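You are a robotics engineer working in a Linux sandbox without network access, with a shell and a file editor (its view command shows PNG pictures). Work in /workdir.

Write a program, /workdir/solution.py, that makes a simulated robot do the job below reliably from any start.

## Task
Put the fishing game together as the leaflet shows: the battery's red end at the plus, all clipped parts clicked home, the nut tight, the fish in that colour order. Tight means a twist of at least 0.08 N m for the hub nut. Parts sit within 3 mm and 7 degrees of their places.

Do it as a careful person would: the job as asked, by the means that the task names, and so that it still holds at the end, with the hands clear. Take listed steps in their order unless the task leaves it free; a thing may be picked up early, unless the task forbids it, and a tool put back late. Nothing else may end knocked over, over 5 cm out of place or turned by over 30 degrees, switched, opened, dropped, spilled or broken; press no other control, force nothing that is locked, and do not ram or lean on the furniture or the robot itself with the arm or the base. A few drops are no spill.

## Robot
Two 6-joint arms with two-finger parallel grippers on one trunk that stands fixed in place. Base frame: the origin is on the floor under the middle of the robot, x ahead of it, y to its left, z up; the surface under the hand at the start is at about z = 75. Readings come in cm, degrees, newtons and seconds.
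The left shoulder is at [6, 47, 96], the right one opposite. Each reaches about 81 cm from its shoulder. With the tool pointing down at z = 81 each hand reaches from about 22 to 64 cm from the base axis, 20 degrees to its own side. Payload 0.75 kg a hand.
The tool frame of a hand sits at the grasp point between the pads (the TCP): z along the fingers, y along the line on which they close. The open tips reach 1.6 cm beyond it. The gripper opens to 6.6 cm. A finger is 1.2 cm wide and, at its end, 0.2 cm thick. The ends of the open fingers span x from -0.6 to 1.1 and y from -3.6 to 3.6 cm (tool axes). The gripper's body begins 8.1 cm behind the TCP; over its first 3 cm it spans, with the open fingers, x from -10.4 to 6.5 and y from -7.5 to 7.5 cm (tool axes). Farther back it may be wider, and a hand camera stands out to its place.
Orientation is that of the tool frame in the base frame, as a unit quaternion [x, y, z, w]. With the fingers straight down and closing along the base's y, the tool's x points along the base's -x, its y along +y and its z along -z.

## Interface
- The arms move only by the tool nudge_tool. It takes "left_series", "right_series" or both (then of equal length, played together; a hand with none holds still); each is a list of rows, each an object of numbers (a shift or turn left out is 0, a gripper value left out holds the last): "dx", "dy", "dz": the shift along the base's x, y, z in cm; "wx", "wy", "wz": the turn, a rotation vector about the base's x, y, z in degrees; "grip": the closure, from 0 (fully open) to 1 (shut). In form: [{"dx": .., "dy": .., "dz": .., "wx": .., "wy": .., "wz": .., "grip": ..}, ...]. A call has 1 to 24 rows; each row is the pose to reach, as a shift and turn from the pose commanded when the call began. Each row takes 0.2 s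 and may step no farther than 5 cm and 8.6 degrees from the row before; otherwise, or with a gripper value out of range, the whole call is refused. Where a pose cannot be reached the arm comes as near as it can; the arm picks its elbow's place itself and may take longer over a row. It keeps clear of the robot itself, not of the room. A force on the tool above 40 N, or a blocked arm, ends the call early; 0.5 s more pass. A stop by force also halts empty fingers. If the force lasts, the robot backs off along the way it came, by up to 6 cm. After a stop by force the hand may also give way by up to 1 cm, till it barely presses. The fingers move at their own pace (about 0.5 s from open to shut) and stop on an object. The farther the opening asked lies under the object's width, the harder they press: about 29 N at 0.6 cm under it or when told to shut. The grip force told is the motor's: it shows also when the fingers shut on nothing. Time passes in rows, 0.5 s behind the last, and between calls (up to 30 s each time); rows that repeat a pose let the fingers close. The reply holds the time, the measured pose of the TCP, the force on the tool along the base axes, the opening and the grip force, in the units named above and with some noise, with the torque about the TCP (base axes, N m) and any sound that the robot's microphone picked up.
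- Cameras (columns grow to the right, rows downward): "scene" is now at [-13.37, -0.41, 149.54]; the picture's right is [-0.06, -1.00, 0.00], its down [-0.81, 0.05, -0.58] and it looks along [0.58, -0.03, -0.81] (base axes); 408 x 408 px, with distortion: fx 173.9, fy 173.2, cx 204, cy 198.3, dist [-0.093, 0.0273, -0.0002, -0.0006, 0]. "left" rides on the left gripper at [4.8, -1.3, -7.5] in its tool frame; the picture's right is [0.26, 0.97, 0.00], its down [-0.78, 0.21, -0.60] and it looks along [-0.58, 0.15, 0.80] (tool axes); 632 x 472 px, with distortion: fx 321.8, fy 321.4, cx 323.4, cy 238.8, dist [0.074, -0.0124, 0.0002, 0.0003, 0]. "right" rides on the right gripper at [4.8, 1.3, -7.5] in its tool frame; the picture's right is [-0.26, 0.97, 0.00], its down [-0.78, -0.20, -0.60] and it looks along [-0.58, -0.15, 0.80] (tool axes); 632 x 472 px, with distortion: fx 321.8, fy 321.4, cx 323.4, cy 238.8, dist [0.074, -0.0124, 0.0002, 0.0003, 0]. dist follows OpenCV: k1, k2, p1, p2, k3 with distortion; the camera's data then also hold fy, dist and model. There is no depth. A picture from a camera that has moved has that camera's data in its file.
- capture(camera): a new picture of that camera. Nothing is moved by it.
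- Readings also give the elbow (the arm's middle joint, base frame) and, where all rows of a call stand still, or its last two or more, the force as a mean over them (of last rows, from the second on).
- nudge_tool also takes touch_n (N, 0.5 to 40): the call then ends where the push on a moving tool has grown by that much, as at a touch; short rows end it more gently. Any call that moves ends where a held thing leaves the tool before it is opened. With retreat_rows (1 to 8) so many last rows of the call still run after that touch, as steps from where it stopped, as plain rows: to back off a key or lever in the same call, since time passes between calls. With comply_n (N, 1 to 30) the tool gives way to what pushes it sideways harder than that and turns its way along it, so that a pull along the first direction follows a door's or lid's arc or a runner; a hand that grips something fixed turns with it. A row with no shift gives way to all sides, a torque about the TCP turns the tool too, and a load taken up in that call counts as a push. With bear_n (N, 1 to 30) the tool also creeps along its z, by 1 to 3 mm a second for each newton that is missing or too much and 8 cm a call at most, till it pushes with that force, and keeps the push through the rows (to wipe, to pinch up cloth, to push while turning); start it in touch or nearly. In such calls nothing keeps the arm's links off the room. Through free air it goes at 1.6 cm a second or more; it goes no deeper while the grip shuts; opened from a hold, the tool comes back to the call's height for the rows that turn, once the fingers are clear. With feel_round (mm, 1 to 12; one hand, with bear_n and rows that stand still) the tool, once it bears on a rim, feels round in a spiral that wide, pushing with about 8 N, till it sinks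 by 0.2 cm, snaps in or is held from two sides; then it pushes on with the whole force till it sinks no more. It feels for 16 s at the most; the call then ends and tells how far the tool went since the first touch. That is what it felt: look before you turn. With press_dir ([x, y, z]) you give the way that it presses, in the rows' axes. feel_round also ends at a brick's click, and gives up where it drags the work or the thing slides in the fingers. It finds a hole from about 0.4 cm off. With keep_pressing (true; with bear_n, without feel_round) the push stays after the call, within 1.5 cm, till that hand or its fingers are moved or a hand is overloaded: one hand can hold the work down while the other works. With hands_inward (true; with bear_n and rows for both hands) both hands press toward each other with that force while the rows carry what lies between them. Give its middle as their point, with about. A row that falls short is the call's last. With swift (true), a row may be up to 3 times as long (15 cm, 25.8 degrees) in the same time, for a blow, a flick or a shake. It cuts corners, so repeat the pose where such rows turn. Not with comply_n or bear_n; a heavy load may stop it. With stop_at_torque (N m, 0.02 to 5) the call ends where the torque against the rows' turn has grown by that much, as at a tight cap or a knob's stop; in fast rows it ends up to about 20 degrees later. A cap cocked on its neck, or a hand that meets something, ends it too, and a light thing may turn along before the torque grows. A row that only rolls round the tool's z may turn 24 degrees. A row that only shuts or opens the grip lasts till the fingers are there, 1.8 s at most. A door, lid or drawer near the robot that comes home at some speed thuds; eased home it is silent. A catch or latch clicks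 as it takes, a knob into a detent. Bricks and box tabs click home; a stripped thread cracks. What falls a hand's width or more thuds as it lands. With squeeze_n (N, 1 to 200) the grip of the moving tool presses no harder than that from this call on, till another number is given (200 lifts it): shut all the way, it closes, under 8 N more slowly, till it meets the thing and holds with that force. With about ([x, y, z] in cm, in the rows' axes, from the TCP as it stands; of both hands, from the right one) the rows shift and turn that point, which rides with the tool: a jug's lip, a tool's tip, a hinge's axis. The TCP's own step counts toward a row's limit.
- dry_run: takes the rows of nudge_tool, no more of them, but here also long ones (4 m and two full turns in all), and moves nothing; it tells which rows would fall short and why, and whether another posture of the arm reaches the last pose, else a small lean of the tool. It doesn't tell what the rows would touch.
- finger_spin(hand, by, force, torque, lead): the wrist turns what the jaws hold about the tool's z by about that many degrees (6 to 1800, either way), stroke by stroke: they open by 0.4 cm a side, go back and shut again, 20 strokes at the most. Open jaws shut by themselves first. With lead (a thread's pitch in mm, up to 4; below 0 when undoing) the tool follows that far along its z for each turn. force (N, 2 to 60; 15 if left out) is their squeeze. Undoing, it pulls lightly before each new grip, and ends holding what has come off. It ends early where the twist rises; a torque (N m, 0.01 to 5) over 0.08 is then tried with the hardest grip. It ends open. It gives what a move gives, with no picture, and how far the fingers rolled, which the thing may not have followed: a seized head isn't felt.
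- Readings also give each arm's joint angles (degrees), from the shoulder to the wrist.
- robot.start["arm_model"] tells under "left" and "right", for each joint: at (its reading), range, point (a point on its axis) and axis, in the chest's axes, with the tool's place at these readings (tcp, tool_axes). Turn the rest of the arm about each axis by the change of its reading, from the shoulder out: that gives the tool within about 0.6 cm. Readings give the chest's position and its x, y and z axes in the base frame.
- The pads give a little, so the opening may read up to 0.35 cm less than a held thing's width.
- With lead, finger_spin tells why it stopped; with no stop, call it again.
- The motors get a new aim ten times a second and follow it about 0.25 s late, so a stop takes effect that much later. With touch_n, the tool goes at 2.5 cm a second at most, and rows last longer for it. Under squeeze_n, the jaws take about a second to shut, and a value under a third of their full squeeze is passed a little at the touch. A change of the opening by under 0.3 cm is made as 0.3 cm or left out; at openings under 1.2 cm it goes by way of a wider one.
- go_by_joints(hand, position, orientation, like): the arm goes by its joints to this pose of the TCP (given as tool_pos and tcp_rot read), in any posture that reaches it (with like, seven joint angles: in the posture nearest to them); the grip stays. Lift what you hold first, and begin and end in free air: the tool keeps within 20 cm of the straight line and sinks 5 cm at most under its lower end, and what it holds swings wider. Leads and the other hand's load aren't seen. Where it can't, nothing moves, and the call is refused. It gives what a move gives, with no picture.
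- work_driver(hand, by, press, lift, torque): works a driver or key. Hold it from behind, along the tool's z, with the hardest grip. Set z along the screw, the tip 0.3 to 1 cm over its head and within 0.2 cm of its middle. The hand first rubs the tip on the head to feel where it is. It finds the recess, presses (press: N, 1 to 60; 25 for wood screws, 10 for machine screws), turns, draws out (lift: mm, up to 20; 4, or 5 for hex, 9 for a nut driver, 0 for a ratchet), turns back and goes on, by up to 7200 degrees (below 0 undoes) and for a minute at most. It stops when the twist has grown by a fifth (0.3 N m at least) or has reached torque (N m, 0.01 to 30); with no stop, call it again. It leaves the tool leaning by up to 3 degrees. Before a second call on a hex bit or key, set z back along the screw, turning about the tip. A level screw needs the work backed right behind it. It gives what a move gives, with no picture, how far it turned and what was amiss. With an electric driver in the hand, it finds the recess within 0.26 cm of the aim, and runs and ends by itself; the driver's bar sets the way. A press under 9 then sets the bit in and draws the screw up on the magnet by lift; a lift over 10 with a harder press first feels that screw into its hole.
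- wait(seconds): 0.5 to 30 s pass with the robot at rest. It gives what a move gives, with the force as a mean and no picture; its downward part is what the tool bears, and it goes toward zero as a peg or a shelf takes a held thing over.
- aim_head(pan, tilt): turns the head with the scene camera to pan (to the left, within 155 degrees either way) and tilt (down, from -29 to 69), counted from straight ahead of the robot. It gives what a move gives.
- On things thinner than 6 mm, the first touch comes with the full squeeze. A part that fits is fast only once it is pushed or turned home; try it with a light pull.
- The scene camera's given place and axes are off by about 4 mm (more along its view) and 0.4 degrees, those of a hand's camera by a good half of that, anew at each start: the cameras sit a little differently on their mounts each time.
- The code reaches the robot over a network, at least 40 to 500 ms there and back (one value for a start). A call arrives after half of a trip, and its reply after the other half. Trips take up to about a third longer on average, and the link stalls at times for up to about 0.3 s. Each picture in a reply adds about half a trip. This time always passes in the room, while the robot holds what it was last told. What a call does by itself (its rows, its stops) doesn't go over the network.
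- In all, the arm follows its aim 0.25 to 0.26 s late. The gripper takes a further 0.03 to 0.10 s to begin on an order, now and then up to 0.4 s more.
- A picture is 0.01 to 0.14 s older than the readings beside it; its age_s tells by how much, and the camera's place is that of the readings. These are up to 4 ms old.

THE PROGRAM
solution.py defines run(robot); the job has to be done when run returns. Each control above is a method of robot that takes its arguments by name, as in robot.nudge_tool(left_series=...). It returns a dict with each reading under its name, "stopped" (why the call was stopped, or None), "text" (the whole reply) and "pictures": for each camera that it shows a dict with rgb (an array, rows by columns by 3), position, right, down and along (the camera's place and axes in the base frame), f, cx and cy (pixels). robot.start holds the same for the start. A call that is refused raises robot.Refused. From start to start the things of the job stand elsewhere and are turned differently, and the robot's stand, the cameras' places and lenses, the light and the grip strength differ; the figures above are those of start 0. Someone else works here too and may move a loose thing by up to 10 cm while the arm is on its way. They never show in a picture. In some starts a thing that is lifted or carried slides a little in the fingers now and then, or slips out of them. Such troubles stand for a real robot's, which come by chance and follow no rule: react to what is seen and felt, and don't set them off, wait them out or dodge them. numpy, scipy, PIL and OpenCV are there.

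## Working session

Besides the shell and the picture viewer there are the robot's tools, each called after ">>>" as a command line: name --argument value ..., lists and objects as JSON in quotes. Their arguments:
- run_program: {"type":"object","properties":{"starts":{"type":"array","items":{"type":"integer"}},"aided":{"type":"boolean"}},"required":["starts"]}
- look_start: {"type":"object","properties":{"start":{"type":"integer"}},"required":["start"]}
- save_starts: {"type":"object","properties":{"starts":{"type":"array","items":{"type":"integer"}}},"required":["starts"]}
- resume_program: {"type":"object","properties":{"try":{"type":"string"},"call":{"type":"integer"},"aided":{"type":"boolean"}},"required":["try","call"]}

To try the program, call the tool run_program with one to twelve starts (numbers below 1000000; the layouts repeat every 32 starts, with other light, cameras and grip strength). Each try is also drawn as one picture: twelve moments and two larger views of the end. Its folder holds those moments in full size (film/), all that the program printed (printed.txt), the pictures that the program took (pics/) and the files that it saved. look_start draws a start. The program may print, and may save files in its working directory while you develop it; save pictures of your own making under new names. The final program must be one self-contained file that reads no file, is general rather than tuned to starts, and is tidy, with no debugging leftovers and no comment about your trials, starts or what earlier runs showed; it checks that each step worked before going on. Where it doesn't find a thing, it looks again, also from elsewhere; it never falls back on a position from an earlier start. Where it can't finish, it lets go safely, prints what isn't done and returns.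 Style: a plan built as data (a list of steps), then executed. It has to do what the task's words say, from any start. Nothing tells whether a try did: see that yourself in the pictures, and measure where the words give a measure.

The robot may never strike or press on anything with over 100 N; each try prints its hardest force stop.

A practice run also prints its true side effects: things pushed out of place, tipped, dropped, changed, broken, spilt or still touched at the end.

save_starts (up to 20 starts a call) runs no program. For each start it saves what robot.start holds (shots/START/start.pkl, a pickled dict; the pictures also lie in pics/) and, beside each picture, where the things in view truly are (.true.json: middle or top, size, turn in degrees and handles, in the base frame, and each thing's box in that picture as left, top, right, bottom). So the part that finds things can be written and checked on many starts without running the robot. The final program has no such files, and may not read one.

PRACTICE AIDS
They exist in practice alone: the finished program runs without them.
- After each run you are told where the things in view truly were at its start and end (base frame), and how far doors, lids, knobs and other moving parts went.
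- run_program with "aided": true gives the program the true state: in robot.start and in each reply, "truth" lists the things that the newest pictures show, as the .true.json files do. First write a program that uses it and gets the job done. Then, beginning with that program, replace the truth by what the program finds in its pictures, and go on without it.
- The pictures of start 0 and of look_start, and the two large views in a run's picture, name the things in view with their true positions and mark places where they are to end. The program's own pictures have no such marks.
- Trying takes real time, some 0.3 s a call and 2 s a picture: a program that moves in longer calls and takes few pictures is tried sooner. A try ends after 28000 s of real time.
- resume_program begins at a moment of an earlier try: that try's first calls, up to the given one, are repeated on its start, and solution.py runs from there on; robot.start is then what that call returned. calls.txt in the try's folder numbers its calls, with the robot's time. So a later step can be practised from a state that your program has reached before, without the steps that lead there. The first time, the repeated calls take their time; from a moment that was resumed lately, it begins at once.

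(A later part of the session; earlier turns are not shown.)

```bash
cd /workdir && sed -n 330,760p solution.py
```

```text
    spread = np.ptp(points, axis=0) > 0
    return points[(((points == points.min(0)) | (points == points.max(0))) & spread).any(1)]


@lru_cache(maxsize=None)
def hand_points(opening):
    """Points on the fingertips, on the rest of the fingers and on the hand behind them."""
    def fingers(heights, spacing):
        points = np.concatenate([lattice(*finger_section(z, opening), [z], spacing) for z in heights])
        return np.r_[points, points * [1, -1, 1]]
    body = [lattice((-2.4, 2.2), (-7.5, 7.5), (-7.5, -10), 2.5), lattice((3, 6.4), (-2.3, 2.3), (-7.4, -9), 2.4),
            lattice((-10.4, -3), (-2.2, 2.2), (-10, -14.5), 2.5), lattice((-3, 3), (-3, 3), (-12, -24), 3)]
    return (fingers((1.6, 1.3, .9, .4, -.2), .45), fingers((-1, -1.9, -2.9, -4, -5.2, -6.4), 1.3),
            np.concatenate(body))


# ---------------------------------------------------------------- pictures

# Per paint: log(R/G) and log(B/G) at its palest and at its deepest, their scatter, and its range of log brightness.
PAINTS = np.array([
    (.13, -.27, .25, -.5, .045, 3.6, 5.4), (-.22, .24, -.56, .5, .06, 3.4, 5.3), (.02, -.5, .12, -1.05, .07, 3.9, 5.5),
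    (.7, -.05, 1.15, -.25, .17, 3.5, 5.2), (.1, -.7, .26, -1.65, .07, 3.6, 5.4), (.01, -.01, .1, -.16, .04, 4.1, 5.6),
    (.38, -.35, .72, -1.05, .07, 3.5, 5.3), (-.3, -.3, -.72, -.62, .08, 3.4, 5.3), (-.17, -.33, -.36, -.7, .07, 4, 5.4),
    (-.5, .07, -.92, .08, .07, 3.6, 5.3), (0, 0, .1, -.18, .045, 3.8, 5.6), (-.08, .08, .12, -.22, .05, 3.6, 5.6),
    (-.04, .04, .06, -.08, .06, 2.5, 4.7), (.05, 0, .6, 0, .1, 3.3, 5.5), (-1, .1, .6, -.8, .5, 2, 4.6),
    (.06, -.26, .3, -.85, .04, 3, 5.5)], np.float32)
# The same in the light that the blue base throws back.
TINGED = PAINTS.copy()
TINGED[[WHITE, CREAM, STEEL], :2] = -.17, .22
Outline = namedtuple('Outline', 'points pixels across paints weights')


def colour_features(rgb):
    logs = np.log(np.asarray(rgb, np.float32) + 8)
    return np.stack([logs[..., 0] - logs[..., 1], logs[..., 2] - logs[..., 1], logs.mean(-1)], -1)


def likeness(features, paint, tolerance=5, any_light=False):
    """From 1 for the very colour of a paint down to 0. any_light: it may be in deep shade, tinged or bleached."""
    red, blue, light = np.moveaxis(features, -1, 0)
    ranges = (TINGED if any_light else PAINTS)[paint]
    pale_red, pale_blue, deep_red, deep_blue, scatter, darkest, lightest = np.moveaxis(ranges, -1, 0)
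    if any_light:
        unbleached = np.clip((5.4 - light) / .6, 0, 1)
        pale_red, pale_blue, darkest, lightest = pale_red * unbleached, pale_blue * unbleached, darkest - .8, 5.6
    red, blue, deep_red, deep_blue = red - pale_red, blue - pale_blue, deep_red - pale_red, deep_blue - pale_blue
    depth = ((red * deep_red + blue * deep_blue) / (deep_red ** 2 + deep_blue ** 2)).clip(0, 1)
    variance = scatter ** 2 + 6 * np.exp(-2 * light)
    distance = ((red - depth * deep_red) ** 2 + (blue - depth * deep_blue) ** 2) / variance
    distance += ((light - light.clip(darkest, lightest)) / .25) ** 2
    return 1 / (1 + (distance / tolerance) ** 2)


def unlike_wood(features):
    return (1 - likeness(features, WOOD, 2.5)) * (1 - likeness(features, TABLE, 2.5))


@lru_cache(maxsize=3)
def straightening(fx, fy, cx, cy, dist, size):
    matrix = np.array([[fx, 0, cx], [0, fy, cy], [0, 0, 1]])
    return cv2.initUndistortRectifyMap(matrix, np.array(dist), None, matrix, size, cv2.CV_32FC2)[0]


def camera_pose(shot):
    return pose(shot['position'], Rotation.from_matrix(np.c_[shot['right'], shot['down'], shot['along']]).as_matrix())


class View:
    """A picture without distortion, and the pose of its camera."""

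    def __init__(self, shot, where, tint=0):
        self.where, self.tint = where, tint
        self.focal = np.array([shot['f'], shot.get('fy', shot['f'])])
        self.centre = np.array([shot['cx'], shot['cy']])
        self.size = shot['rgb'].shape[1::-1]
        lookup = straightening(*self.focal, *self.centre, tuple(shot.get('dist', [0] * 5)), self.size)
        self.image = cv2.remap(np.ascontiguousarray(shot['rgb']), lookup, None, cv2.INTER_CUBIC)
        self.open = np.zeros(shot['rgb'].shape[:2], np.uint8)
        self.open[3:-3, 3:-3] = 1
        self.open = cv2.remap(self.open, lookup, None, cv2.INTER_NEAREST)

    def project(self, points):
        local = (points - self.where[:3, 3]) @ self.where[:3, :3]
        return local[..., :2] / np.maximum(local[..., 2:], .3) * self.focal + self.centre

    def rays(self, pixels):
        return unit(np.c_[(pixels - self.centre) / self.focal, np.ones(len(pixels))]) @ self.where[:3, :3].T

    def shows(self, pixels):
        column, row = np.clip(pixels + .5, 0, np.subtract(self.size, 1)).astype(int).T
        return (self.open[row, column] > 0).T

    def colours(self, pixels):
        grid = pixels.reshape(len(pixels), -1, 2).astype(np.float32)
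        return cv2.remap(self.image, grid, None, cv2.INTER_LINEAR).reshape(*pixels.shape[:-1], 3).astype(np.float32)

    def features(self, rgb):
        return colour_features(rgb) - self.tint

    def outline(self, shape, where, others=(), most=260):
        """Where edges of the shape should show, and which paints lie on their two sides."""
        eye = self.where[:3, 3]
        facing = np.einsum('nki,ni->nk', shape.normals, (eye - where[:3, 3]) @ where[:3, :3] - shape.points) > 0
        chosen = np.flatnonzero((facing[:, 0] != facing[:, 1]) | (facing[:, 0] & shape.creased))
        points = carry(where, shape.points[chosen])
        pixels = self.project(points)
        along = self.project(points + shape.tangents[chosen] @ where[:3, :3].T * .01) - pixels
        keep = np.flatnonzero(self.shows(pixels))
        keep = keep[np.linspace(0, len(keep) - 1, min(len(keep), most)).astype(int)]
        points, pixels, along = points[keep], pixels[keep], along[keep]
        across = unit(along[:, ::-1] * [1, -1])
        probes = np.concatenate([pixels - 1.5 * across, pixels + 1.5 * across, pixels])
        depth, paint, normal = cast([(shape, where), *others], eye, self.rays(probes))
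        depth, paint, normal = np.minimum(depth, 1e3).reshape(3, -1), paint.reshape(3, -1), normal.reshape(3, -1, 3)
        distance = norm(points - eye)
        marked = (paint[0] != paint[1]) | ((normal[0] * normal[1]).sum(1) < .8) | (abs(depth[0] - depth[1]) > 1)
        keep = marked & (depth[2] > distance - .06) & (paint[:2].max(0) >= 0)
        weights = np.minimum(norm(along) * distance / self.focal[0] * 100, 1)
        return Outline(points[keep], pixels[keep], across[keep], paint[:2, keep].T, weights[keep])

    def search(self, outline, reach):
        """Offsets of the edges found across each outline point, and how well each one suits its paints."""
        steps = np.arange(-reach - 3, reach + 4)
        line = outline.pixels[:, None] + steps[:, None] * outline.across[:, None]
        aside = 1.3 * outline.across[:, None, ::-1] * [1, -1]
        rgb = (self.colours(line - aside) + self.colours(line) + self.colours(line + aside)) / 3
        change = norm(rgb[:, 4:-1] - rgb[:, 2:-3]), norm(rgb[:, 3:-2] - rgb[:, 1:-4]), norm(rgb[:, 5:] - rgb[:, 3:-2])
        middle, before, after = change
        offsets = steps[3:-2] + (after - before) / np.maximum(2 * (2 * middle - before - after), 1e-3)
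        contrast = (middle / (4 + .07 * rgb[:, 3:-2].mean(-1))) ** 2
        features = self.features(rgb)
        sides = features[:, 1:-4], features[:, 5:]
        first, second = outline.paints[:, :1], outline.paints[:, 1:]
        suits = 1
        for side, paint, other in ((sides[0], first, second), (sides[1], second, first)):
            own, foreign = likeness(side, paint, 12, True), likeness(side, other)
            suits = suits * np.where(paint < 0, 1 - .7 * foreign, .03 + .97 * own)
        peak = (middle > before) & (middle >= after) & self.shows(line[:, 3:-2])
        return offsets, peak * suits * contrast / (2 + contrast)

    def slopes(self, outline, pivot):
        """Pixels that each edge moves per shift and turn (about a point) of the shape."""
        local = (outline.points - self.where[:3, 3]) @ self.where[:3, :3]
        flat = outline.across * self.focal / local[:, 2:]
        pull = np.c_[flat, -(flat * local[:, :2]).sum(1) / local[:, 2]] @ self.where[:3, :3].T
        return np.c_[pull, np.cross(outline.points - pivot, pull)]


Fit = namedtuple('Fit', 'where score firmness')


def fit_pose(shape, start, views, spread, reaches, others=(), most=260):
    """Draw the shape's edges onto those in the views. spread: how far it may stray, as a 6 x 6 covariance."""
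    where, stiffness = start, np.linalg.inv(spread)
    for reach in reaches:
        seen = [(view, outline) for view in views for outline in [view.outline(shape, where, others, most)]
                if len(outline.points)]
        if not seen:
            return Fit(where, 0., np.zeros((6, 6)))
        slopes = np.concatenate([view.slopes(outline, where[:3, 3]) for view, outline in seen])
        weights = np.concatenate([outline.weights for _, outline in seen])
        offsets, evidence = map(np.concatenate, zip(*[view.search(outline, reach) for view, outline in seen]))
        home = np.r_[start[:3, 3] - where[:3, 3], turn_vector(start[:3, :3] @ where[:3, :3].T)]
        step = np.zeros(6)
        for blur in np.geomspace(reach / 2, max(reach / 6, .8), 5):
            pull = evidence * np.exp(-.5 * ((offsets - (slopes @ step)[:, None]) / blur) ** 2)
            total = pull.sum(1) + 1e-9
            weighted = slopes.T * (weights * total / (total + .1) / blur ** 2 / 4)
            firmness, found = weighted @ slopes, (pull * offsets).sum(1) / total
            step = np.linalg.solve(firmness + stiffness, weighted @ found + stiffness @ home)
        where = shifted(spun(where, step[3:]), step[:3])
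    return Fit(where, float(pull.max(1) @ weights / (weights.sum() + 5)), firmness)


def leeway(shift, angle):
    """The covariance of a pose that may be off by these shifts and these turns in degrees."""
    return np.diag(np.r_[np.broadcast_to(shift, 3), np.broadcast_to(angle, 3) * DEG] ** 2)


# ---------------------------------------------------------------- room to move in

class Terrain:
    """The height of everything on the table, widened by several margins."""
    CELL, CORNER, SIZE = .1, np.array([-28., -62.]), (700, 1240)
    MARGINS = .1, .4, 1.3

    def __init__(self, bodies, ground=None):
        self.heights = np.zeros(self.SIZE, np.float32) if ground is None else ground.heights.copy()
        for shape, where in bodies:
            for solid in shape.solids:
                self.add(solid, where)
        self.widened = {}

    def add(self, solid, where):
        corners = (carry(where, solid.corners)[:, :2] - self.CORNER) / self.CELL
        low = np.clip(np.floor(corners.min(0)), 0, self.SIZE).astype(int)
        high = np.clip(np.ceil(corners.max(0)) + 1, 0, self.SIZE).astype(int)
        xs, ys = (np.arange(low[k], high[k]) * self.CELL + self.CORNER[k] - where[k, 3] for k in (0, 1))
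        top, bottom = np.full((len(xs), len(ys)), 99.), np.full((len(xs), len(ys)), -99.)
        for (a, b, c), d in zip(solid.planes[:, :3] @ where[:3, :3].T, solid.planes[:, 3]):
            level = (.03 - d - a * xs[:, None] - b * ys) / (c if abs(c) > 1e-4 else 1e-4)
            top, bottom = (np.minimum(top, level), bottom) if c > -1e-4 else (top, np.maximum(bottom, level))
        patch = self.heights[low[0]:high[0], low[1]:high[1]]
        np.maximum(patch, np.where(top >= bottom, top + where[2, 3] - .03, 0), out=patch)

    def height(self, points, level=None):
        if level is not None and level not in self.widened:
            across = 2 * round(self.MARGINS[level] / self.CELL) + 1
            self.widened[level] = cv2.dilate(self.heights, cv2.getStructuringElement(cv2.MORPH_ELLIPSE, (across,) * 2))
        cells = np.clip((points[..., :2] - self.CORNER) / self.CELL + .5, 0, np.subtract(self.SIZE, 1)).astype(int)
        return (self.heights if level is None else self.widened[level])[cells[..., 0], cells[..., 1]]

    def headroom(self, poses, points, level):
        points = carry(poses, points)
        return (points[..., 2] - self.height(points, level)).min(-1)

    def hand_room(self, poses, opening, extra=0):
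        """How far the hand is above what lies under it; extra widens the margins."""
        parts = zip(hand_points(round(opening, 1)), (0, .3, 1))
        return np.min([self.headroom(poses, points, int(np.clip(level + extra, 0, 2))) - spare
                       for level, (points, spare) in enumerate(parts)], 0)


# ---------------------------------------------------------------- the arms

UPPER_ARM, FOREARM, HAND = np.array([5.955, 0, 30]), 30., 20.
LONGEST = norm(UPPER_ARM) + FOREARM
JOINT_RANGE = np.array([(-170, 170), (-95, 67), (26, 170), (-160, 160), (12, 119), (-169, 169)]) * DEG
CAMERA_MOUNTS = {1: twisted(np.array([4.77, -1.27, -7.5, -.544, -.419, 1.264])),
                 -1: twisted(np.array([4.77, 1.27, -7.52, -.449, -.583, 1.76]))}
# How far the joints' zeros, the shoulder and the camera's mount may be off at first.
ERROR_SPREAD = np.r_[np.array([1, 1, 1, 3, 3, 3]) * DEG, 2, 2, 1, np.array([.6, .6, 3]) * DEG,
                     .2, .2, .5, np.array([.2, .2, .2]) * DEG]
STIFFNESS = np.array([1.3, 4, 4, 1.3, 1.3, 1.3]) * 100 / DEG
FINE_JOINTS = [1, 3, 4, 5]


def about(axis, angles):
    """Rotations about the x (0), y (1) or z (2) axis."""
    out = np.zeros(np.shape(angles) + (3, 3))
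    a, b = (axis + 1) % 3, (axis + 2) % 3
    out[..., axis, axis] = 1
    out[..., a, a] = out[..., b, b] = np.cos(angles)
    out[..., b, a] = np.sin(angles)
    out[..., a, b] = -out[..., b, a]
    return out


def forward(q):
    """The tool's pose, seen from the shoulder."""
    q = np.moveaxis(q, -1, 0)
    upper = about(2, q[0]) @ about(1, q[1])
    fore = upper @ about(1, q[2] - np.pi / 2)
    hand = fore @ about(0, q[3]) @ about(1, q[4]) @ about(0, q[5])
    return pose(upper @ UPPER_ARM + fore[..., 0] * FOREARM + hand[..., 0] * HAND, hand @ about(1, np.pi / 2))


def triangle_angle(a, b, opposite):
    return np.arccos(np.clip((a * a + b * b - opposite ** 2) / (2 * a * b), -1, 1))


def backward(tool):
    """Joint angles for tool poses seen from the shoulder; the elbow is straight where they are out of reach."""
    wrist = tool[..., :3, 3] - HAND * tool[..., :3, 2]
    a, b, c = norm(UPPER_ARM), FOREARM, np.minimum(norm(wrist), LONGEST - 1e-6)
    rise = np.arctan2(wrist[..., 2], norm(wrist[..., :2])) + triangle_angle(a, c, b)
    crook = np.arctan2(UPPER_ARM[0], UPPER_ARM[2])
    q0, q1 = np.arctan2(wrist[..., 1], wrist[..., 0]), np.pi / 2 - rise - crook
    q2 = np.pi - triangle_angle(a, b, c) + crook
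    w = about(1, np.pi / 2 - q1 - q2) @ about(2, -q0) @ tool[..., :3, :3] @ about(1, -np.pi / 2)
    return np.stack([q0, q1, q2, np.arctan2(w[..., 1, 0], -w[..., 2, 0]), np.arccos(np.clip(w[..., 0, 0], -1, 1)),
                     np.arctan2(w[..., 0, 1], w[..., 0, 2])], -1)


def slopes_of(q):
    """The tool's shift and turn for each joint's turn, a row for each joint."""
    return gap(forward(q + 1e-5 * np.eye(6)), forward(q)) / 1e-5


def in_range(q):
    return ((q > JOINT_RANGE[:, 0]) & (q < JOINT_RANGE[:, 1])).all(-1)


def lag(q, direction):
    """How far the soft joints stay behind their command: by weight, and by friction against their direction."""
    slope = q[..., 1] + q[..., 2] - np.pi / 2
    elbow = (UPPER_ARM[0] * np.cos(q[..., 1]) + UPPER_ARM[2] * np.sin(q[..., 1])) / 30
    fore = np.cos(slope)
    hand = (fore * np.cos(q[..., 4]) - np.sin(slope) * np.cos(q[..., 3]) * np.sin(q[..., 4])) / 3
    shoulder, nothing = 3 * elbow + 2 * fore + hand, np.zeros_like(fore)
    roll = -fore * np.sin(q[..., 3]) * np.sin(q[..., 4]) / 3
    bend = (fore * np.cos(q[..., 3]) * np.cos(q[..., 4]) - np.sin(slope) * np.sin(q[..., 4])) / 3
    weight = np.stack([nothing, .47 + .232 * shoulder, .28 * (2 * fore + hand), 2 * roll, 1.35 * bend, nothing], -1)
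    friction = np.array([.28, .06, .36, .09, .05, .33]) + shoulder[..., None] * np.array([0, .155, 0, 0, 0, 0])
    return (friction * direction - weight) * DEG


def tool_rotation(yaw, lean=0., sway=0.):
    """Fingers down with the camera toward the robot, then leaning away from the camera, sideways, and turned."""
    return about(2, yaw) @ about(1, -lean) @ about(0, sway) @ np.diag([-1., 1, -1])


class Arm:
    """One arm: where its hand truly is in the work frame, and how to get it somewhere."""

    def __init__(self, robot, name, stand):
        self.robot, self.name = robot, name
        self.side = 1 if name == 'left' else -1
        self.shoulder = np.array([6, 47 * self.side, 96.])
        self.stand = stand @ pose(self.shoulder)
        self.set_errors(np.zeros(18))
        self.sightings, self.biases, self.tint = [], [np.zeros(3)], np.zeros(3, np.float32)
        self.read(robot.start)
        self.load = self.work = None
        self.anchor()

    def set_errors(self, errors):
        self.errors = errors
        self.frame = self.stand @ twisted(errors[6:12])
        self.mount = CAMERA_MOUNTS[self.side] @ twisted(errors[12:])

    def follow_base(self, where):
        """The base was seen at this pose, where the work frame has to have it at its origin."""
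        self.stand = inverse(where) @ self.stand
        self.set_errors(self.errors)

    def read(self, reply):
        """Join the rounded readings of the joints and of the tool's pose."""
        self.reply, self.opening = reply, reply[self.name + '_width']
        self.told = pose(reply[self.name + '_tool_pos'] - self.shoulder,
                         Rotation.from_quat(reply[self.name + '_tcp_rot']).as_matrix())
        joints = np.delete(reply[self.name + '_joint angles'], 2) * DEG * [-self.side, 1, 1, -self.side, 1, -self.side]
        weights = np.repeat([.07, .7], 3)
        slopes = slopes_of(joints) * weights
        joints += np.linalg.solve(slopes @ slopes.T + np.eye(6), slopes @ (gap(self.told, forward(joints)) * weights))
        self.angles = backward(shifted(forward(joints), -np.median(self.biases[-15:], 0)))

    def tool_at(self, angles):
        return self.frame @ forward(angles + self.errors[:6])

    def angles_for(self, tool):
        return backward(inverse(self.frame) @ tool) - self.errors[:6]

    @property
    def tool(self):
        return self.tool_at(self.angles)

    @property
    def tuned(self):
        return len(self.sightings) > 6

    def call(self, control, **arguments):
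        """Use a control of the robot, take in its readings, and listen for the click of the part at work."""
        try:
            self.read(getattr(self.robot, control)(**arguments))
        except self.robot.Refused as refusal:
            raise Trouble(f'{control} was refused: {refusal}') from None
        if self.work and any(sound in self.reply.get('heard', '') for sound in ('snap', 'click')):
            self.work.clicked = True
        return self.reply

    def follow(self, path, opening=None, free=True, extra=0, **options):
        """Send the joints along a path of rows, each commanded ahead by their lag. free: it ends without touch."""
        directions, last = [], self.angles
        for angles in path:
            moving = abs(angles - last) > .03 * DEG
            self.direction = np.where(moving, np.sign(angles - last), self.direction)
            last = np.where(moving, angles, last)
            directions.append(self.direction)
        arrived = self.send(path + lag(path, np.array(directions)) + extra, opening, **options)
        if arrived and free:
            self.rebase(self.doubt)
        return arrived

    def bend(self, angles, point):
        """How far the command has to lead the joints for each newton straight down at a point of the tool."""
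        slopes, lever = slopes_of(angles), forward(angles)[:3, :3] @ point
        return -(slopes[:, :3] + np.cross(slopes[:, 3:], lever)) @ self.frame[2, :3] / STIFFNESS

    def press(self, goal, force, point=PAD):
        """Go to a tool pose and push straight down there, with so many newtons at a point of the tool."""
        path = self.line(goal, .25)
        forces = np.r_[np.zeros(len(path)), np.linspace(0, force, int(force / 5) + 2)[1:], force]
        path = path[np.minimum(np.arange(len(forces)), len(path) - 1)]
        return self.follow(path, free=False, extra=np.outer(forces, self.bend(path[-1], point)))

    def relax(self, opening=None, **options):
        """Command the pose that the hand has, so that it neither pushes nor creeps."""
        self.direction = np.zeros(6)
        self.send([self.angles + lag(self.angles, 0)], opening, **options)

    def anchor(self):
        """Relax by an absolute command, after which the command is known exactly."""
        self.direction = np.zeros(6)
        self.rebase()
        tool, self.doubt = forward(self.aim), .35
        self.call('go_by_joints', hand=self.name, like=self.reply[self.name + '_joint angles'],
                  position=(tool[:3, 3] + self.shoulder + np.median(self.biases[-15:], 0)).tolist(),
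                  orientation=Rotation.from_matrix(tool[:3, :3]).as_quat().tolist())

    def send(self, aims, opening=None, **options):
        """Command these joint angles row by row; False if the arm fell short or made a stop that was asked for."""
        corners = np.array([self.aim, *aims])
        steps = gap(forward(corners[1:]), forward(corners[:-1]))
        counts = np.maximum(norm(steps[:, :3]) / 4.5, norm(steps[:, 3:]) / (8 * DEG)).astype(int) + 1
        aims = np.concatenate([np.linspace(a, b, count + 1)[1:] for a, b, count in zip(corners, corners[1:], counts)])
        for first in range(0, len(aims), 24):
            steps = gap(forward(aims[first:first + 24]), forward(self.aim)) / np.repeat([1, DEG], 3)
            rows = [dict(zip(('dx', 'dy', 'dz', 'wx', 'wy', 'wz'), step)) for step in steps.tolist()]
            if opening is not None:
                rows = [dict(row, grip=float(np.clip(1 - opening / WIDEST, 0, 1))) for row in rows]
            self.call('nudge_tool', **{self.name + '_series': rows}, **options)
            self.aim = aims[first + len(rows) - 1]
            stopped = self.reply['stopped']
            if stopped or 'out of reach' in self.reply['text']:
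                self.anchor()
                if stopped and not options.keys() & {'stop_at_torque', 'touch_n'}:
                    raise Trouble(f'the {self.name} arm {stopped}')
                return False
        return True

    def miss(self, goal, point):
        """From a point that rides with the tool to where it would be with the tool at the goal."""
        return (carry(goal, point[None]) - carry(self.tool, point[None]))[0]

    def line(self, goal, step):
        """Rows straight to a tool pose."""
        start = self.tool
        shift, twist = goal[:3, 3] - start[:3, 3], turn_vector(goal[:3, :3] @ start[:3, :3].T)
        count = int(max(norm(shift) / step, norm(twist) / (5 * DEG)) + .99) or 1
        return self.angles_for(np.array([shifted(spun(start, twist * k / count), shift * k / count)
```

```bash
cd /workdir && sed -n 760,1160p solution.py
```

```text
        return self.angles_for(np.array([shifted(spun(start, twist * k / count), shift * k / count)
                                         for k in range(1, count + 1)]))

    def glide(self, goal, step=1., opening=None, **options):
        return self.follow(self.line(goal, step), opening, **options)

    def fine_turns(self, angles, point, shift, roll=0.):
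        """The turns of the joints that shift a point of the tool and roll it. Only the shoulder's pitch and the
        wrist take part: the other joints stick and jump, so they are left at rest."""
        tool, slopes = self.tool_at(angles), slopes_of(angles + self.errors[:6])[FINE_JOINTS]
        shifts, turns = slopes[:, :3] @ self.frame[:3, :3].T, slopes[:, 3:] @ self.frame[:3, :3].T
        out = np.zeros(6)
        out[FINE_JOINTS] = np.linalg.solve(np.c_[shifts + np.cross(turns, tool[:3, :3] @ point), turns @ tool[:3, 2]].T,
                                           np.r_[shift, roll])
        return out

    def inch(self, goal, point, way=Z, **options):
        """Bring a point of the tool exactly to where the goal has it: first across this way, then along it."""
        path, end, drop = [self.angles], carry(goal, point[None])[0], self.miss(goal, point) @ way
        for share in np.linspace(1, 0, int(abs(drop) / .25) + 2)[1:]:
            tool = self.tool_at(path[-1])
            shift = end - share * drop * way - carry(tool, point[None])[0]
            path.append(path[-1] + self.fine_turns(path[-1], point, shift, gap(goal, tool)[3:] @ tool[:3, 2]))
        self.direction[[0, 2]] = 0
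        return self.follow(np.array(path[1:]), **options)

    def rub(self, shift, point):
        """Shift a point of the tool slowly, and keep the push that it has."""
        self.send(self.aim + np.linspace(0, self.fine_turns(self.angles, point, shift), 4)[1:])

    def approach(self, goal, point):
        """Come down to a tool pose in steps that get finer."""
        self.glide(shifted(goal, .7 * Z), .5)
        for height in (.3, 0):
            self.inch(shifted(goal, height * Z), point)

    def grip(self, opening, **options):
        """Move the fingers while the arm rests."""
        if self.direction.any():
            self.relax(opening, **options)
        self.send([self.aim], opening, **options)

    def twist(self):
        """The mean torque that the wrist bears against a clockwise turn about the vertical, with its own friction."""
        torques = [self.call('wait', seconds=.5)[self.name + '_torque'] for _ in range(2)]
        return np.mean(torques, 0) @ self.told[:3, 2] / self.told[2, 2]

    def rebase(self, share=1):
        """The joints tell where the command stands: believe them by this share, and less so the next time."""
        told = self.angles + lag(self.angles, self.direction)
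        self.aim = told if share == 1 else self.aim + share * (told - self.aim)
        self.doubt = max(share / (1 + share), .35)

    def paced(self, corners, stride=3.5):
        """Rows along a line through these joint angles, easing in and out."""
        corners = np.array(corners)
        shares = np.linspace(0, len(corners) - 1, 20 * len(corners))

        def along(at):
            return np.stack([np.interp(at, np.arange(len(corners)), column) for column in corners.T], -1)

        tools = forward(along(shares))
        turns = Rotation.from_matrix(tools[1:, :3, :3] @ tools[:-1, :3, :3].transpose(0, 2, 1)).magnitude()
        effort = np.maximum(norm(np.diff(tools[:, :3, 3], axis=0)) / stride, turns / (6.3 * DEG))
        effort = np.r_[0, np.cumsum(effort + 1e-9)]
        count = int(effort[-1] + 2.5)
        speeds = np.minimum(np.minimum(np.arange(1, count + 1) / 1.5, np.arange(count, 0, -1) / 2.5), 1)
        return along(np.interp(np.cumsum(speeds) / speeds.sum() * effort[-1], effort, shares))

    def raised(self, angles, height):
        """The same hand higher up, drawn in as far as the reach demands."""
        tool = shifted(forward(angles), Z * height)
        wrist = tool[:3, 3] - HAND * tool[:3, 2]
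        excess = norm(wrist[:2]) - np.sqrt(max((LONGEST - 1) ** 2 - wrist[2] ** 2, 1))
        return backward(shifted(tool, -max(excess, 0) * unit(wrist * [1, 1, 0]))) if height else angles

    def travel(self, goal, terrain, load=None, opening=None):
        """Go to these joint angles over everything in the way; load: points of a held thing in the tool frame."""
        def clear(angles):
            tools, widths = self.tool_at(angles), (self.opening, opening or self.opening)
            room = np.minimum(*(terrain.hand_room(tools, width, 2) for width in widths))
            return (room if load is None else np.minimum(room, terrain.headroom(tools, load, 2))).min() > 1.2

        lifts = [next((h for h in range(12) if clear(self.raised(end, h))), 12) for end in (self.angles, goal)]
        for extra in (0, 1.5, 3, 5, 8, 12, 18):
            tops = [self.raised(end, lift + extra) for end, lift in zip((self.angles, goal), lifts)]
            if clear(np.linspace(*tops, 40)):
                break
        path = self.paced([self.angles, *tops, goal])
        if not (self.follow(path, opening) or self.follow(self.paced([self.angles, tops[1], goal]), opening)):
            raise Trouble(f'the {self.name} arm does not get where it should')

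    def picture(self):
        """A view from the hand's camera, with the fingers masked out."""
        shot = self.robot.capture(camera=self.name)['pictures'][self.name]
        told = shifted(camera_pose(shot), -self.shoulder) @ inverse(CAMERA_MOUNTS[self.side])
        if angle_between(told[:3, 2], self.told[:3, 2]) < .15 * DEG:
            self.biases.append(self.told[:3, 3] - told[:3, 3])
        view = View(shot, None, self.tint)
        self.angles = backward(told)
        view.arm, view.angles = self, self.angles
        self.place(view)
        view.where, placed = self.mount, view.where
        for side, span in itertools.product((1, -1), zip(FINGER[:-1, 0], FINGER[1:, 0])):
            corners = [(x, side * y, z) for z in span for x, y in itertools.product(*finger_section(z, self.opening))]
            outline = cv2.convexHull(view.project(np.array(corners)).clip(-4000, 4000).astype(np.int32))
            cv2.fillConvexPoly(view.open, outline, 0)
        view.open, view.where = cv2.erode(view.open, np.ones((7, 7), np.uint8)), placed
        return view

    def place(self, view):
        view.where = self.tool_at(view.angles) @ self.mount

    def sight(self, view, fit):
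        """Take in where a picture showed the base, and work out the arm's errors anew."""
        information = fit.firmness @ np.linalg.inv(np.eye(6) + leeway(.02, .03) @ fit.firmness)
        values, vectors = np.linalg.eigh(information)
        self.sightings.append((view.angles, view.where, fit.where, (vectors * np.sqrt(values.clip(0))).T))
        angles, assumed, seen, roots = map(np.array, zip(*self.sightings))

        def misfits(errors):
            self.set_errors(errors)
            expected = assumed @ inverse(self.tool_at(angles) @ self.mount)
            return np.r_[(roots @ gap(expected, seen)[..., None]).ravel(), errors / ERROR_SPREAD]

        loss = 'cauchy' if self.tuned else 'linear'
        self.set_errors(least_squares(misfits, self.errors, x_scale=ERROR_SPREAD, loss=loss, f_scale=3, max_nfev=8).x)
        self.place(view)

    def viewpoint(self, target, yaw, lean, distance, terrain, sway=0):
        """Joint angles for looking at the target, as nearly as can be from the side asked for."""
        offsets = np.array(list(itertools.product(range(-90, 91, 15), range(-30, 51, 8), (1, .85, 1.15, 1.35, 1.6))))
        tools = pose(rotation=tool_rotation(yaw + offsets[:, 0] * DEG, lean + offsets[:, 1] * DEG, sway))
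        cameras = tools @ self.mount
        sight = unit(cameras[:, :3, :3] @ [0, -.3, 1])
        tools = shifted(tools, target - cameras[:, :3, 3] - distance * offsets[:, 2:] * sight)
        angles = self.angles_for(tools)
        cost = (offsets[:, 0] / 30) ** 2 + (offsets[:, 1] / 15) ** 2 + (np.log(offsets[:, 2]) / .2) ** 2
        for k in np.argsort(cost):
            if in_range(angles[k]) and terrain.hand_room(tools[k], WIDEST, 2) > 1.5:
                return angles[k]
        return None

    def bearing(self, point):
        """The direction in which the arm reaches toward a point."""
        offset = point - self.frame[:3, 3]
        return np.arctan2(offset[1], offset[0])


# ---------------------------------------------------------------- the parts, and how they can be held

Grips = namedtuple('Grips', 'tools widths costs')


def grips(*families):
    """Tool poses in a part's frame. A family: points between the pads (best first), closing line, width, leans."""
    found = []
    for points, closing, width, leans in families:
        for (rank, point), lean, sign in itertools.product(enumerate(points), leans, (1, -1)):
            approach = turn(closing * lean * DEG) @ -(X if closing[2] else Z)
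            rotation = np.c_[np.cross(sign * closing, approach), sign * closing, approach]
            found.append((pose(point - rotation @ PAD, rotation), width, .4 * rank))
    return Grips(*map(np.array, zip(*found)))


# How a part is spotted: its paints, the first being that of the patch which gives it away; how far along its z that
# patch lies, and its radius; the tilts (in degrees) at which it lies; how far it may lean; how many guesses to keep
# for each of these; and changes of pose that leave its bulk much the same.
Marks = namedtuple('Marks', 'paints middle radius lies leans guesses twins')


def turns_about(axis, degrees, point=np.zeros(3)):
    rotations = about(axis, np.array(degrees) * DEG)
    return pose(point - rotations @ point, rotations)


ITSELF, END_FOR_END = turns_about(1, [0]), turns_about(1, [0, 180])
UPRIGHT, LYING = 0 * Y, 90 * Y


class Kind:
    """A sort of part. fold: how many turns about its z leave it alike, 0 for a round part; rests: the tilts at which
    it can be set down."""

    def __init__(self, name, shape, fold, rests, marks, grips):
        self.name, self.shape, self.fold, self.marks, self.grips = name, shape, fold, marks, grips
        self.round, self.mark = not fold, marks.middle * Z
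        self.span = norm(shape.corners - self.mark).max()
        self.turns = turns_about(2, [0] if fold else np.arange(0, 360, 7.5))
        self.rests = [self.resting(turn(tilt * DEG)) for tilt in rests]
        self.points = shape.points[::len(shape.points) // 150 + 1]

    def resting(self, rotation):
        """Its pose on level ground, where the first two of its solids bear it."""
        return pose(-Z * min((solid.corners @ rotation[2]).min() for solid in self.shape.solids[:2]), rotation)

    def plain(self, where):
        """Of the poses that look the same, a round part's with its y level, another's that is turned least."""
        axis = where[:3, 2]
        if self.fold:
            alike = where @ turns_about(2, range(0, 360, 360 // self.fold))
            return alike[alike[:, 0, 0].argmax()]
        if abs(axis[2]) > .995:
            return where
        level = unit(np.cross(Z, axis))
        return pose(where[:3, 3], np.c_[np.cross(level, axis), level, axis])

    def unlikeness(self, poses, other):
        """The angle by which poses differ from another."""
        return angle_between(poses[..., :3, 2], other[:3, 2]) if self.round else norm(gap(poses, other)[..., 3:])


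ANY_LEAN, HALF_LEANS, SIDE_LEANS = range(-180, 180, 10), range(0, 181, 10), range(40, 141, 10)
KINDS = {kind.name: kind for kind in [
    Kind('battery', BATTERY, 0, [LYING], Marks((RED, BLACK), 1.65, .8, [LYING], 40, 1, ITSELF),
         grips(([0 * Z], Y, 1.4, SIDE_LEANS))),
    Kind('motor', MOTOR, 1, [UPRIGHT, LYING, -LYING],
         Marks((STEEL, CREAM), -.45, 1.4, [UPRIGHT, 162 * X], 180, 2, turns_about(1, [0, 90, 180, 270], -.455 * Z)),
         grips(([(0, .5, -.3), (0, .9, -.1)], X, 2.2, ANY_LEAN), ([(0, 0, -.55), (0, 0, -.3)], Y, 4, ANY_LEAN))),
    Kind('cog', COG, 0, [UPRIGHT, LYING], Marks((ORANGE,), -.15, 1, [UPRIGHT, 86 * Y], 180, 1, END_FOR_END),
         grips(([-.2 * Z, -.05 * Z, .1 * Z, -.4 * Z], Y, 2.4, HALF_LEANS), ([0 * Z], Z, 1.2, [0]))),
    Kind('housing', HOUSING, 1, [UPRIGHT, 90 * X],
         Marks((GREEN, LIME), 0, 3, [UPRIGHT, 180 * X, 90 * X], 45, 3, turns_about(2, [0, 180])),
         grips(([(0, 0, .1), (0, 0, .5), (0, 1.4, .2), (0, -1.4, .2)], X, 5.9, ANY_LEAN))),
    Kind('turntable', TURNTABLE, 9, [UPRIGHT],
         Marks((TEAL,), -.6, 7, [UPRIGHT], 25, 1, turns_about(2, range(0, 40, 8))),
         grips(*[([.8 * Z], heading(a * DEG), 3.2, range(0, 51, 10)) for a in range(0, 360, 15)])),
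    Kind('nut', NUT, 0, [UPRIGHT, LYING], Marks((WHITE,), .1, 1.2, [UPRIGHT, 86 * Y], 180, 1, END_FOR_END),
         grips(([.2 * Z, .4 * Z], Y, 2.6, HALF_LEANS), ([0 * Z], Z, 1.4, [0]))),
    *[Kind(f'{name} fish', fish_shape(paint), 0, [UPRIGHT, LYING],
           Marks((paint,), .3, 1.3, [UPRIGHT, 86 * Y], 180, 1, END_FOR_END),
           grips(([.6 * Z, 1.1 * Z], Y, 2.6, HALF_LEANS), ([.04 * Z], Z, 3.5, [0])))
      for name, paint in (('red', RED), ('yellow', YELLOW), ('white', WHITE))],
    Kind('rod', ROD, 0, [LYING],
         Marks((ORANGE,), -5.5, 1.2, [LYING], 20, 1, shifted(np.eye(4), np.outer([-1, 0, 1], Z))),
         grips(([-5.35 * Z], Y, 1.2, SIDE_LEANS))),
]}


class Part:
    """One part: where it is, how well the pictures agreed with that, and the step that has put it in place."""

    def __init__(self, kind, where, score):
        self.kind, self.where, self.score = kind, where, score
        self.placed, self.clicked = None, False

    @property
    def body(self):
        return self.kind.shape, self.where

    @property
    def place(self):
        return self.where[:3, 3]


# ---------------------------------------------------------------- choosing arm, grip and way

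Leg = namedtuple('Leg', 'arm grip tool width stop')
REGRIP_COST, TIP_ROOM = 4, .12


def opened(width, play):
    return min(width + 2 * play, WIDEST)


def way_out(tool):
    """Upward, as nearly as the pads allow."""
    return unit(Z - tool[:3, 1] * tool[2, 1])


def strain(arm, tools):
    """How awkward these tool poses are for the arm; infinite where it can't take them and rise from them."""
    low, high = arm.angles_for(tools), arm.angles_for(shifted(tools, 4 * Z))
    slack = np.minimum(low - JOINT_RANGE[:, 0], JOINT_RANGE[:, 1] - low)
    cost = (np.clip(1 - slack / (np.array([20, 10, 14, 70, 20, 40]) * DEG), 0, None) ** 2).sum(-1) * 2
    return np.where(in_range(low) & in_range(high), cost, np.inf)


def holds(arms, kind, grips, where, terrain, play, least=TIP_ROOM):
    """For each arm and grip: the cost of holding a part at this pose, and the tool pose that costs least."""
    tools = kind.plain(where) @ kind.turns[:, None] @ grips.tools
    tilt, sway = angle_between(tools[..., :3, 2], -Z), abs(tools[..., 2, 1])
    costs = np.full((len(arms), *tilt.shape), np.inf)
    chosen = (tilt < 75 * DEG) & (sway < .7)
    for cost, arm in zip(costs, arms):
        cost[chosen] = strain(arm, tools[chosen])
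    costs += (tilt / (30 * DEG)) ** 2 + (sway / .4) ** 2 + grips.costs
    for width in np.unique(grips.widths):
        chosen = np.isfinite(costs).any(0) & (grips.widths == width)
        bare, fair, ample = (terrain.hand_room(tools[chosen], opened(width, play), extra) for extra in (-1, 0, 1))
        costs[:, chosen] += np.where(bare < least, np.inf, (ample < TIP_ROOM) * 1.5 + (fair < TIP_ROOM) * 6)
    best = costs.argmin(1)
    return costs.min(1).ravel(), tools[best, np.arange(best.shape[1])].reshape(-1, 4, 4)


def stopovers(kind, terrain, count=10):
    """Poses in which a part can be set down on level places of the table, the board and the base, spread far apart."""
    spots = np.stack(np.meshgrid(np.arange(-13, 12.), np.arange(-43, 44.), [0]), -1).reshape(-1, 3)
    spots[:, 2] = terrain.height(spots)
    spots = spots[abs(spots[:, 2:] - [0, BOARD_TOP, BASE_TOP]).min(1) < .08]
    footprint = np.r_[kind.points, kind.shape.inner, kind.shape.scatter(.3, .8)]
    for rest in kind.rests:
        for attitude in turns_about(2, range(0, 360, 360 if kind.round and rest[2, 2] > .99 else 30)) @ rest:
            heights = terrain.height(spots[:, None] + carry(attitude, footprint), 0)
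            free = spots[(abs(heights - spots[:, 2:]) < .08).all(1)]
            apart = np.full(len(free), 7.)
            for _ in range(count):
                if len(free) and apart.max() > 3:
                    spot = free[np.argmax(apart - .01 * norm(free - [-5.5, -3, BASE_TOP]))]
                    apart = np.minimum(apart, norm(free - spot))
                    yield shifted(attitude, spot)


def choose_leg(arms, part, goal, terrain, failed=(), lift=0):
    """How to take the part next, and where to set it down if it can't go to its goal in one grip; None if there is no
    way. Grips like those that have failed count for worse. lift: how much higher than usual to grip it."""
    kind = part.kind
    taking, tools = holds(arms, kind, kind.grips, shifted(part.where, lift * Z), terrain, .4)
    for grip in failed:
        taking += np.tile(1.5 * (norm(gap(kind.grips.tools, grip)[:, 3:]) < 25 * DEG), len(arms))
    direct = onward = 1.5 * holds(arms, kind, kind.grips, goal, terrain, .25)[0]
    if (taking + direct).min() > taking.min() + direct.min() + REGRIP_COST or np.isinf(taking + direct).all():
        stops = list(stopovers(kind, terrain))
        halting = np.array([holds(arms, kind, kind.grips, stop, terrain, .4)[0] for stop in stops] + [direct + np.inf])
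        for _ in range(3):
            by_stop = halting + (halting + onward).min(1)[:, None] + REGRIP_COST
            onward = np.minimum(direct, by_stop.min(0))
    best = (taking + onward).argmin()
    if np.isinf(taking[best] + onward[best]):
        return None
    arm, grip = divmod(best, len(kind.grips.widths))
    stop = stops[by_stop[:, best].argmin()] if onward[best] < direct[best] else None
    return Leg(arms[arm], kind.grips.tools[grip], tools[best], kind.grips.widths[grip], stop)


# ---------------------------------------------------------------- finding the parts

SURE = .45
FLOOR = Shape(BOARD.solids[:2] + BASE.solids, spacing=5)
BARE = Terrain([(FLOOR, np.eye(4))])


def votes(views, low, high, cell, paints):
    """For each cell of a box and each paint: how well the views, the near and steep ones most, show it there."""
    cells = np.stack(np.meshgrid(*[np.arange(a, b, cell) for a, b in zip(low, high)], indexing='ij'), -1)
    flat = cells.reshape(-1, 3)
    total, weight = np.zeros((len(flat), len(paints)), np.float32), np.full((len(flat), 1), .25, np.float32)
    for view in views:
        pixels, sight = view.project(flat), view.where[:3, 3] - flat
        seen = np.flatnonzero(view.shows(pixels) & (norm(sight) < 45))
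        column, row = (pixels[seen] + .5).astype(int).T
        share = (np.minimum(25 / norm(sight[seen]), 1.2) ** 2 * unit(sight[seen])[:, 2].clip(0))[:, None]
        features = view.features(view.image[row, column])[:, None]
        total[seen] += share * likeness(features, list(paints)) * unlike_wood(features)
        weight[seen] += share
    return cells, (total / weight).reshape(*cells.shape[:3], -1)


def patches(cells, vote, radius):
    """The places where a vote stands out in a circle of about this radius, the clearest first."""
    size = radius / (cells[1, 0, 0, 0] - cells[0, 0, 0, 0])
    inner, outer = (gaussian_filter(vote, (k * size, k * size, 1.2), mode='nearest') for k in (.5, 1.5))
    relief = inner - outer
    peaks = (relief == maximum_filter(relief, (2 * int(size) + 1, 2 * int(size) + 1, 99))) & (relief > .07)
    return cells[peaks][np.argsort(-relief[peaks])]


def best_views(views, point, count):
    """Near views that show the point, from directions that differ."""
    views = [view for view in views if view.shows(view.project(point + .8 * np.r_[np.eye(3), -np.eye(3)])).all()]
    sights = np.array([view.where[:3, 3] - point for view in views]).reshape(-1, 3)
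    merits, chosen = unit(sights)[:, 2].clip(0, .75) / norm(sights) ** 2, []
    while len(chosen) < min(count, len(views)):
        chosen.append(merits.argmax())
        merits *= np.minimum(angle_between(sights, sights[chosen[-1]]) / (35 * DEG), 1) ** 2 - 1e-6
    return [views[k] for k in chosen]


def guesses(kind, spot, views, ground):
    """Poses in which the part fills the room that has its colours and no more, for each way in which it can lie or
    lean. It lies no lower than on the bare board and no higher than on the ground with all that stands there."""
    marks, rng = kind.marks, np.random.default_rng(0)
    cell, reach = max(.2, kind.span / 40), np.array([kind.span + 2, kind.span + 2, 4.5])
    grid = np.pad(votes(views, spot - reach, spot + reach, cell, marks.paints)[1].max(-1), 1)
    inner, shell = kind.shape.inner, kind.shape.scatter(.1, .6)
    strides = .4 + .12 * kind.shape.size * (kind.span > 5)

    def rises(poses):
        return [-terrain.headroom(poses, kind.points, None) for terrain in (BARE, ground)]

    def filling(poses, points):
        index = ((carry(poses, points) - spot + reach) / cell + 1.5).astype(int).clip(0, np.subtract(grid.shape, 1))
        return grid[index[..., 0], index[..., 1], index[..., 2]].mean(-1)

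    def search(attitudes, count, axes):
        poses = pose(spot + rng.normal(size=(len(attitudes), 3)) * [.3, .3, 1] - attitudes @ kind.mark, attitudes)
        for scale, spare in ((1, 3), (.7, 2), (.5, 1), (.3, 1), (.15, 1), (0, 1)):
            poses = shifted(poses, np.clip(0, *rises(poses))[:, None] * Z)
            merits = filling(poses, inner) - .7 * filling(poses, shell)
            poses, kept = poses[np.argsort(-merits)], []
            while len(poses) and len(kept) < count * spare:
```

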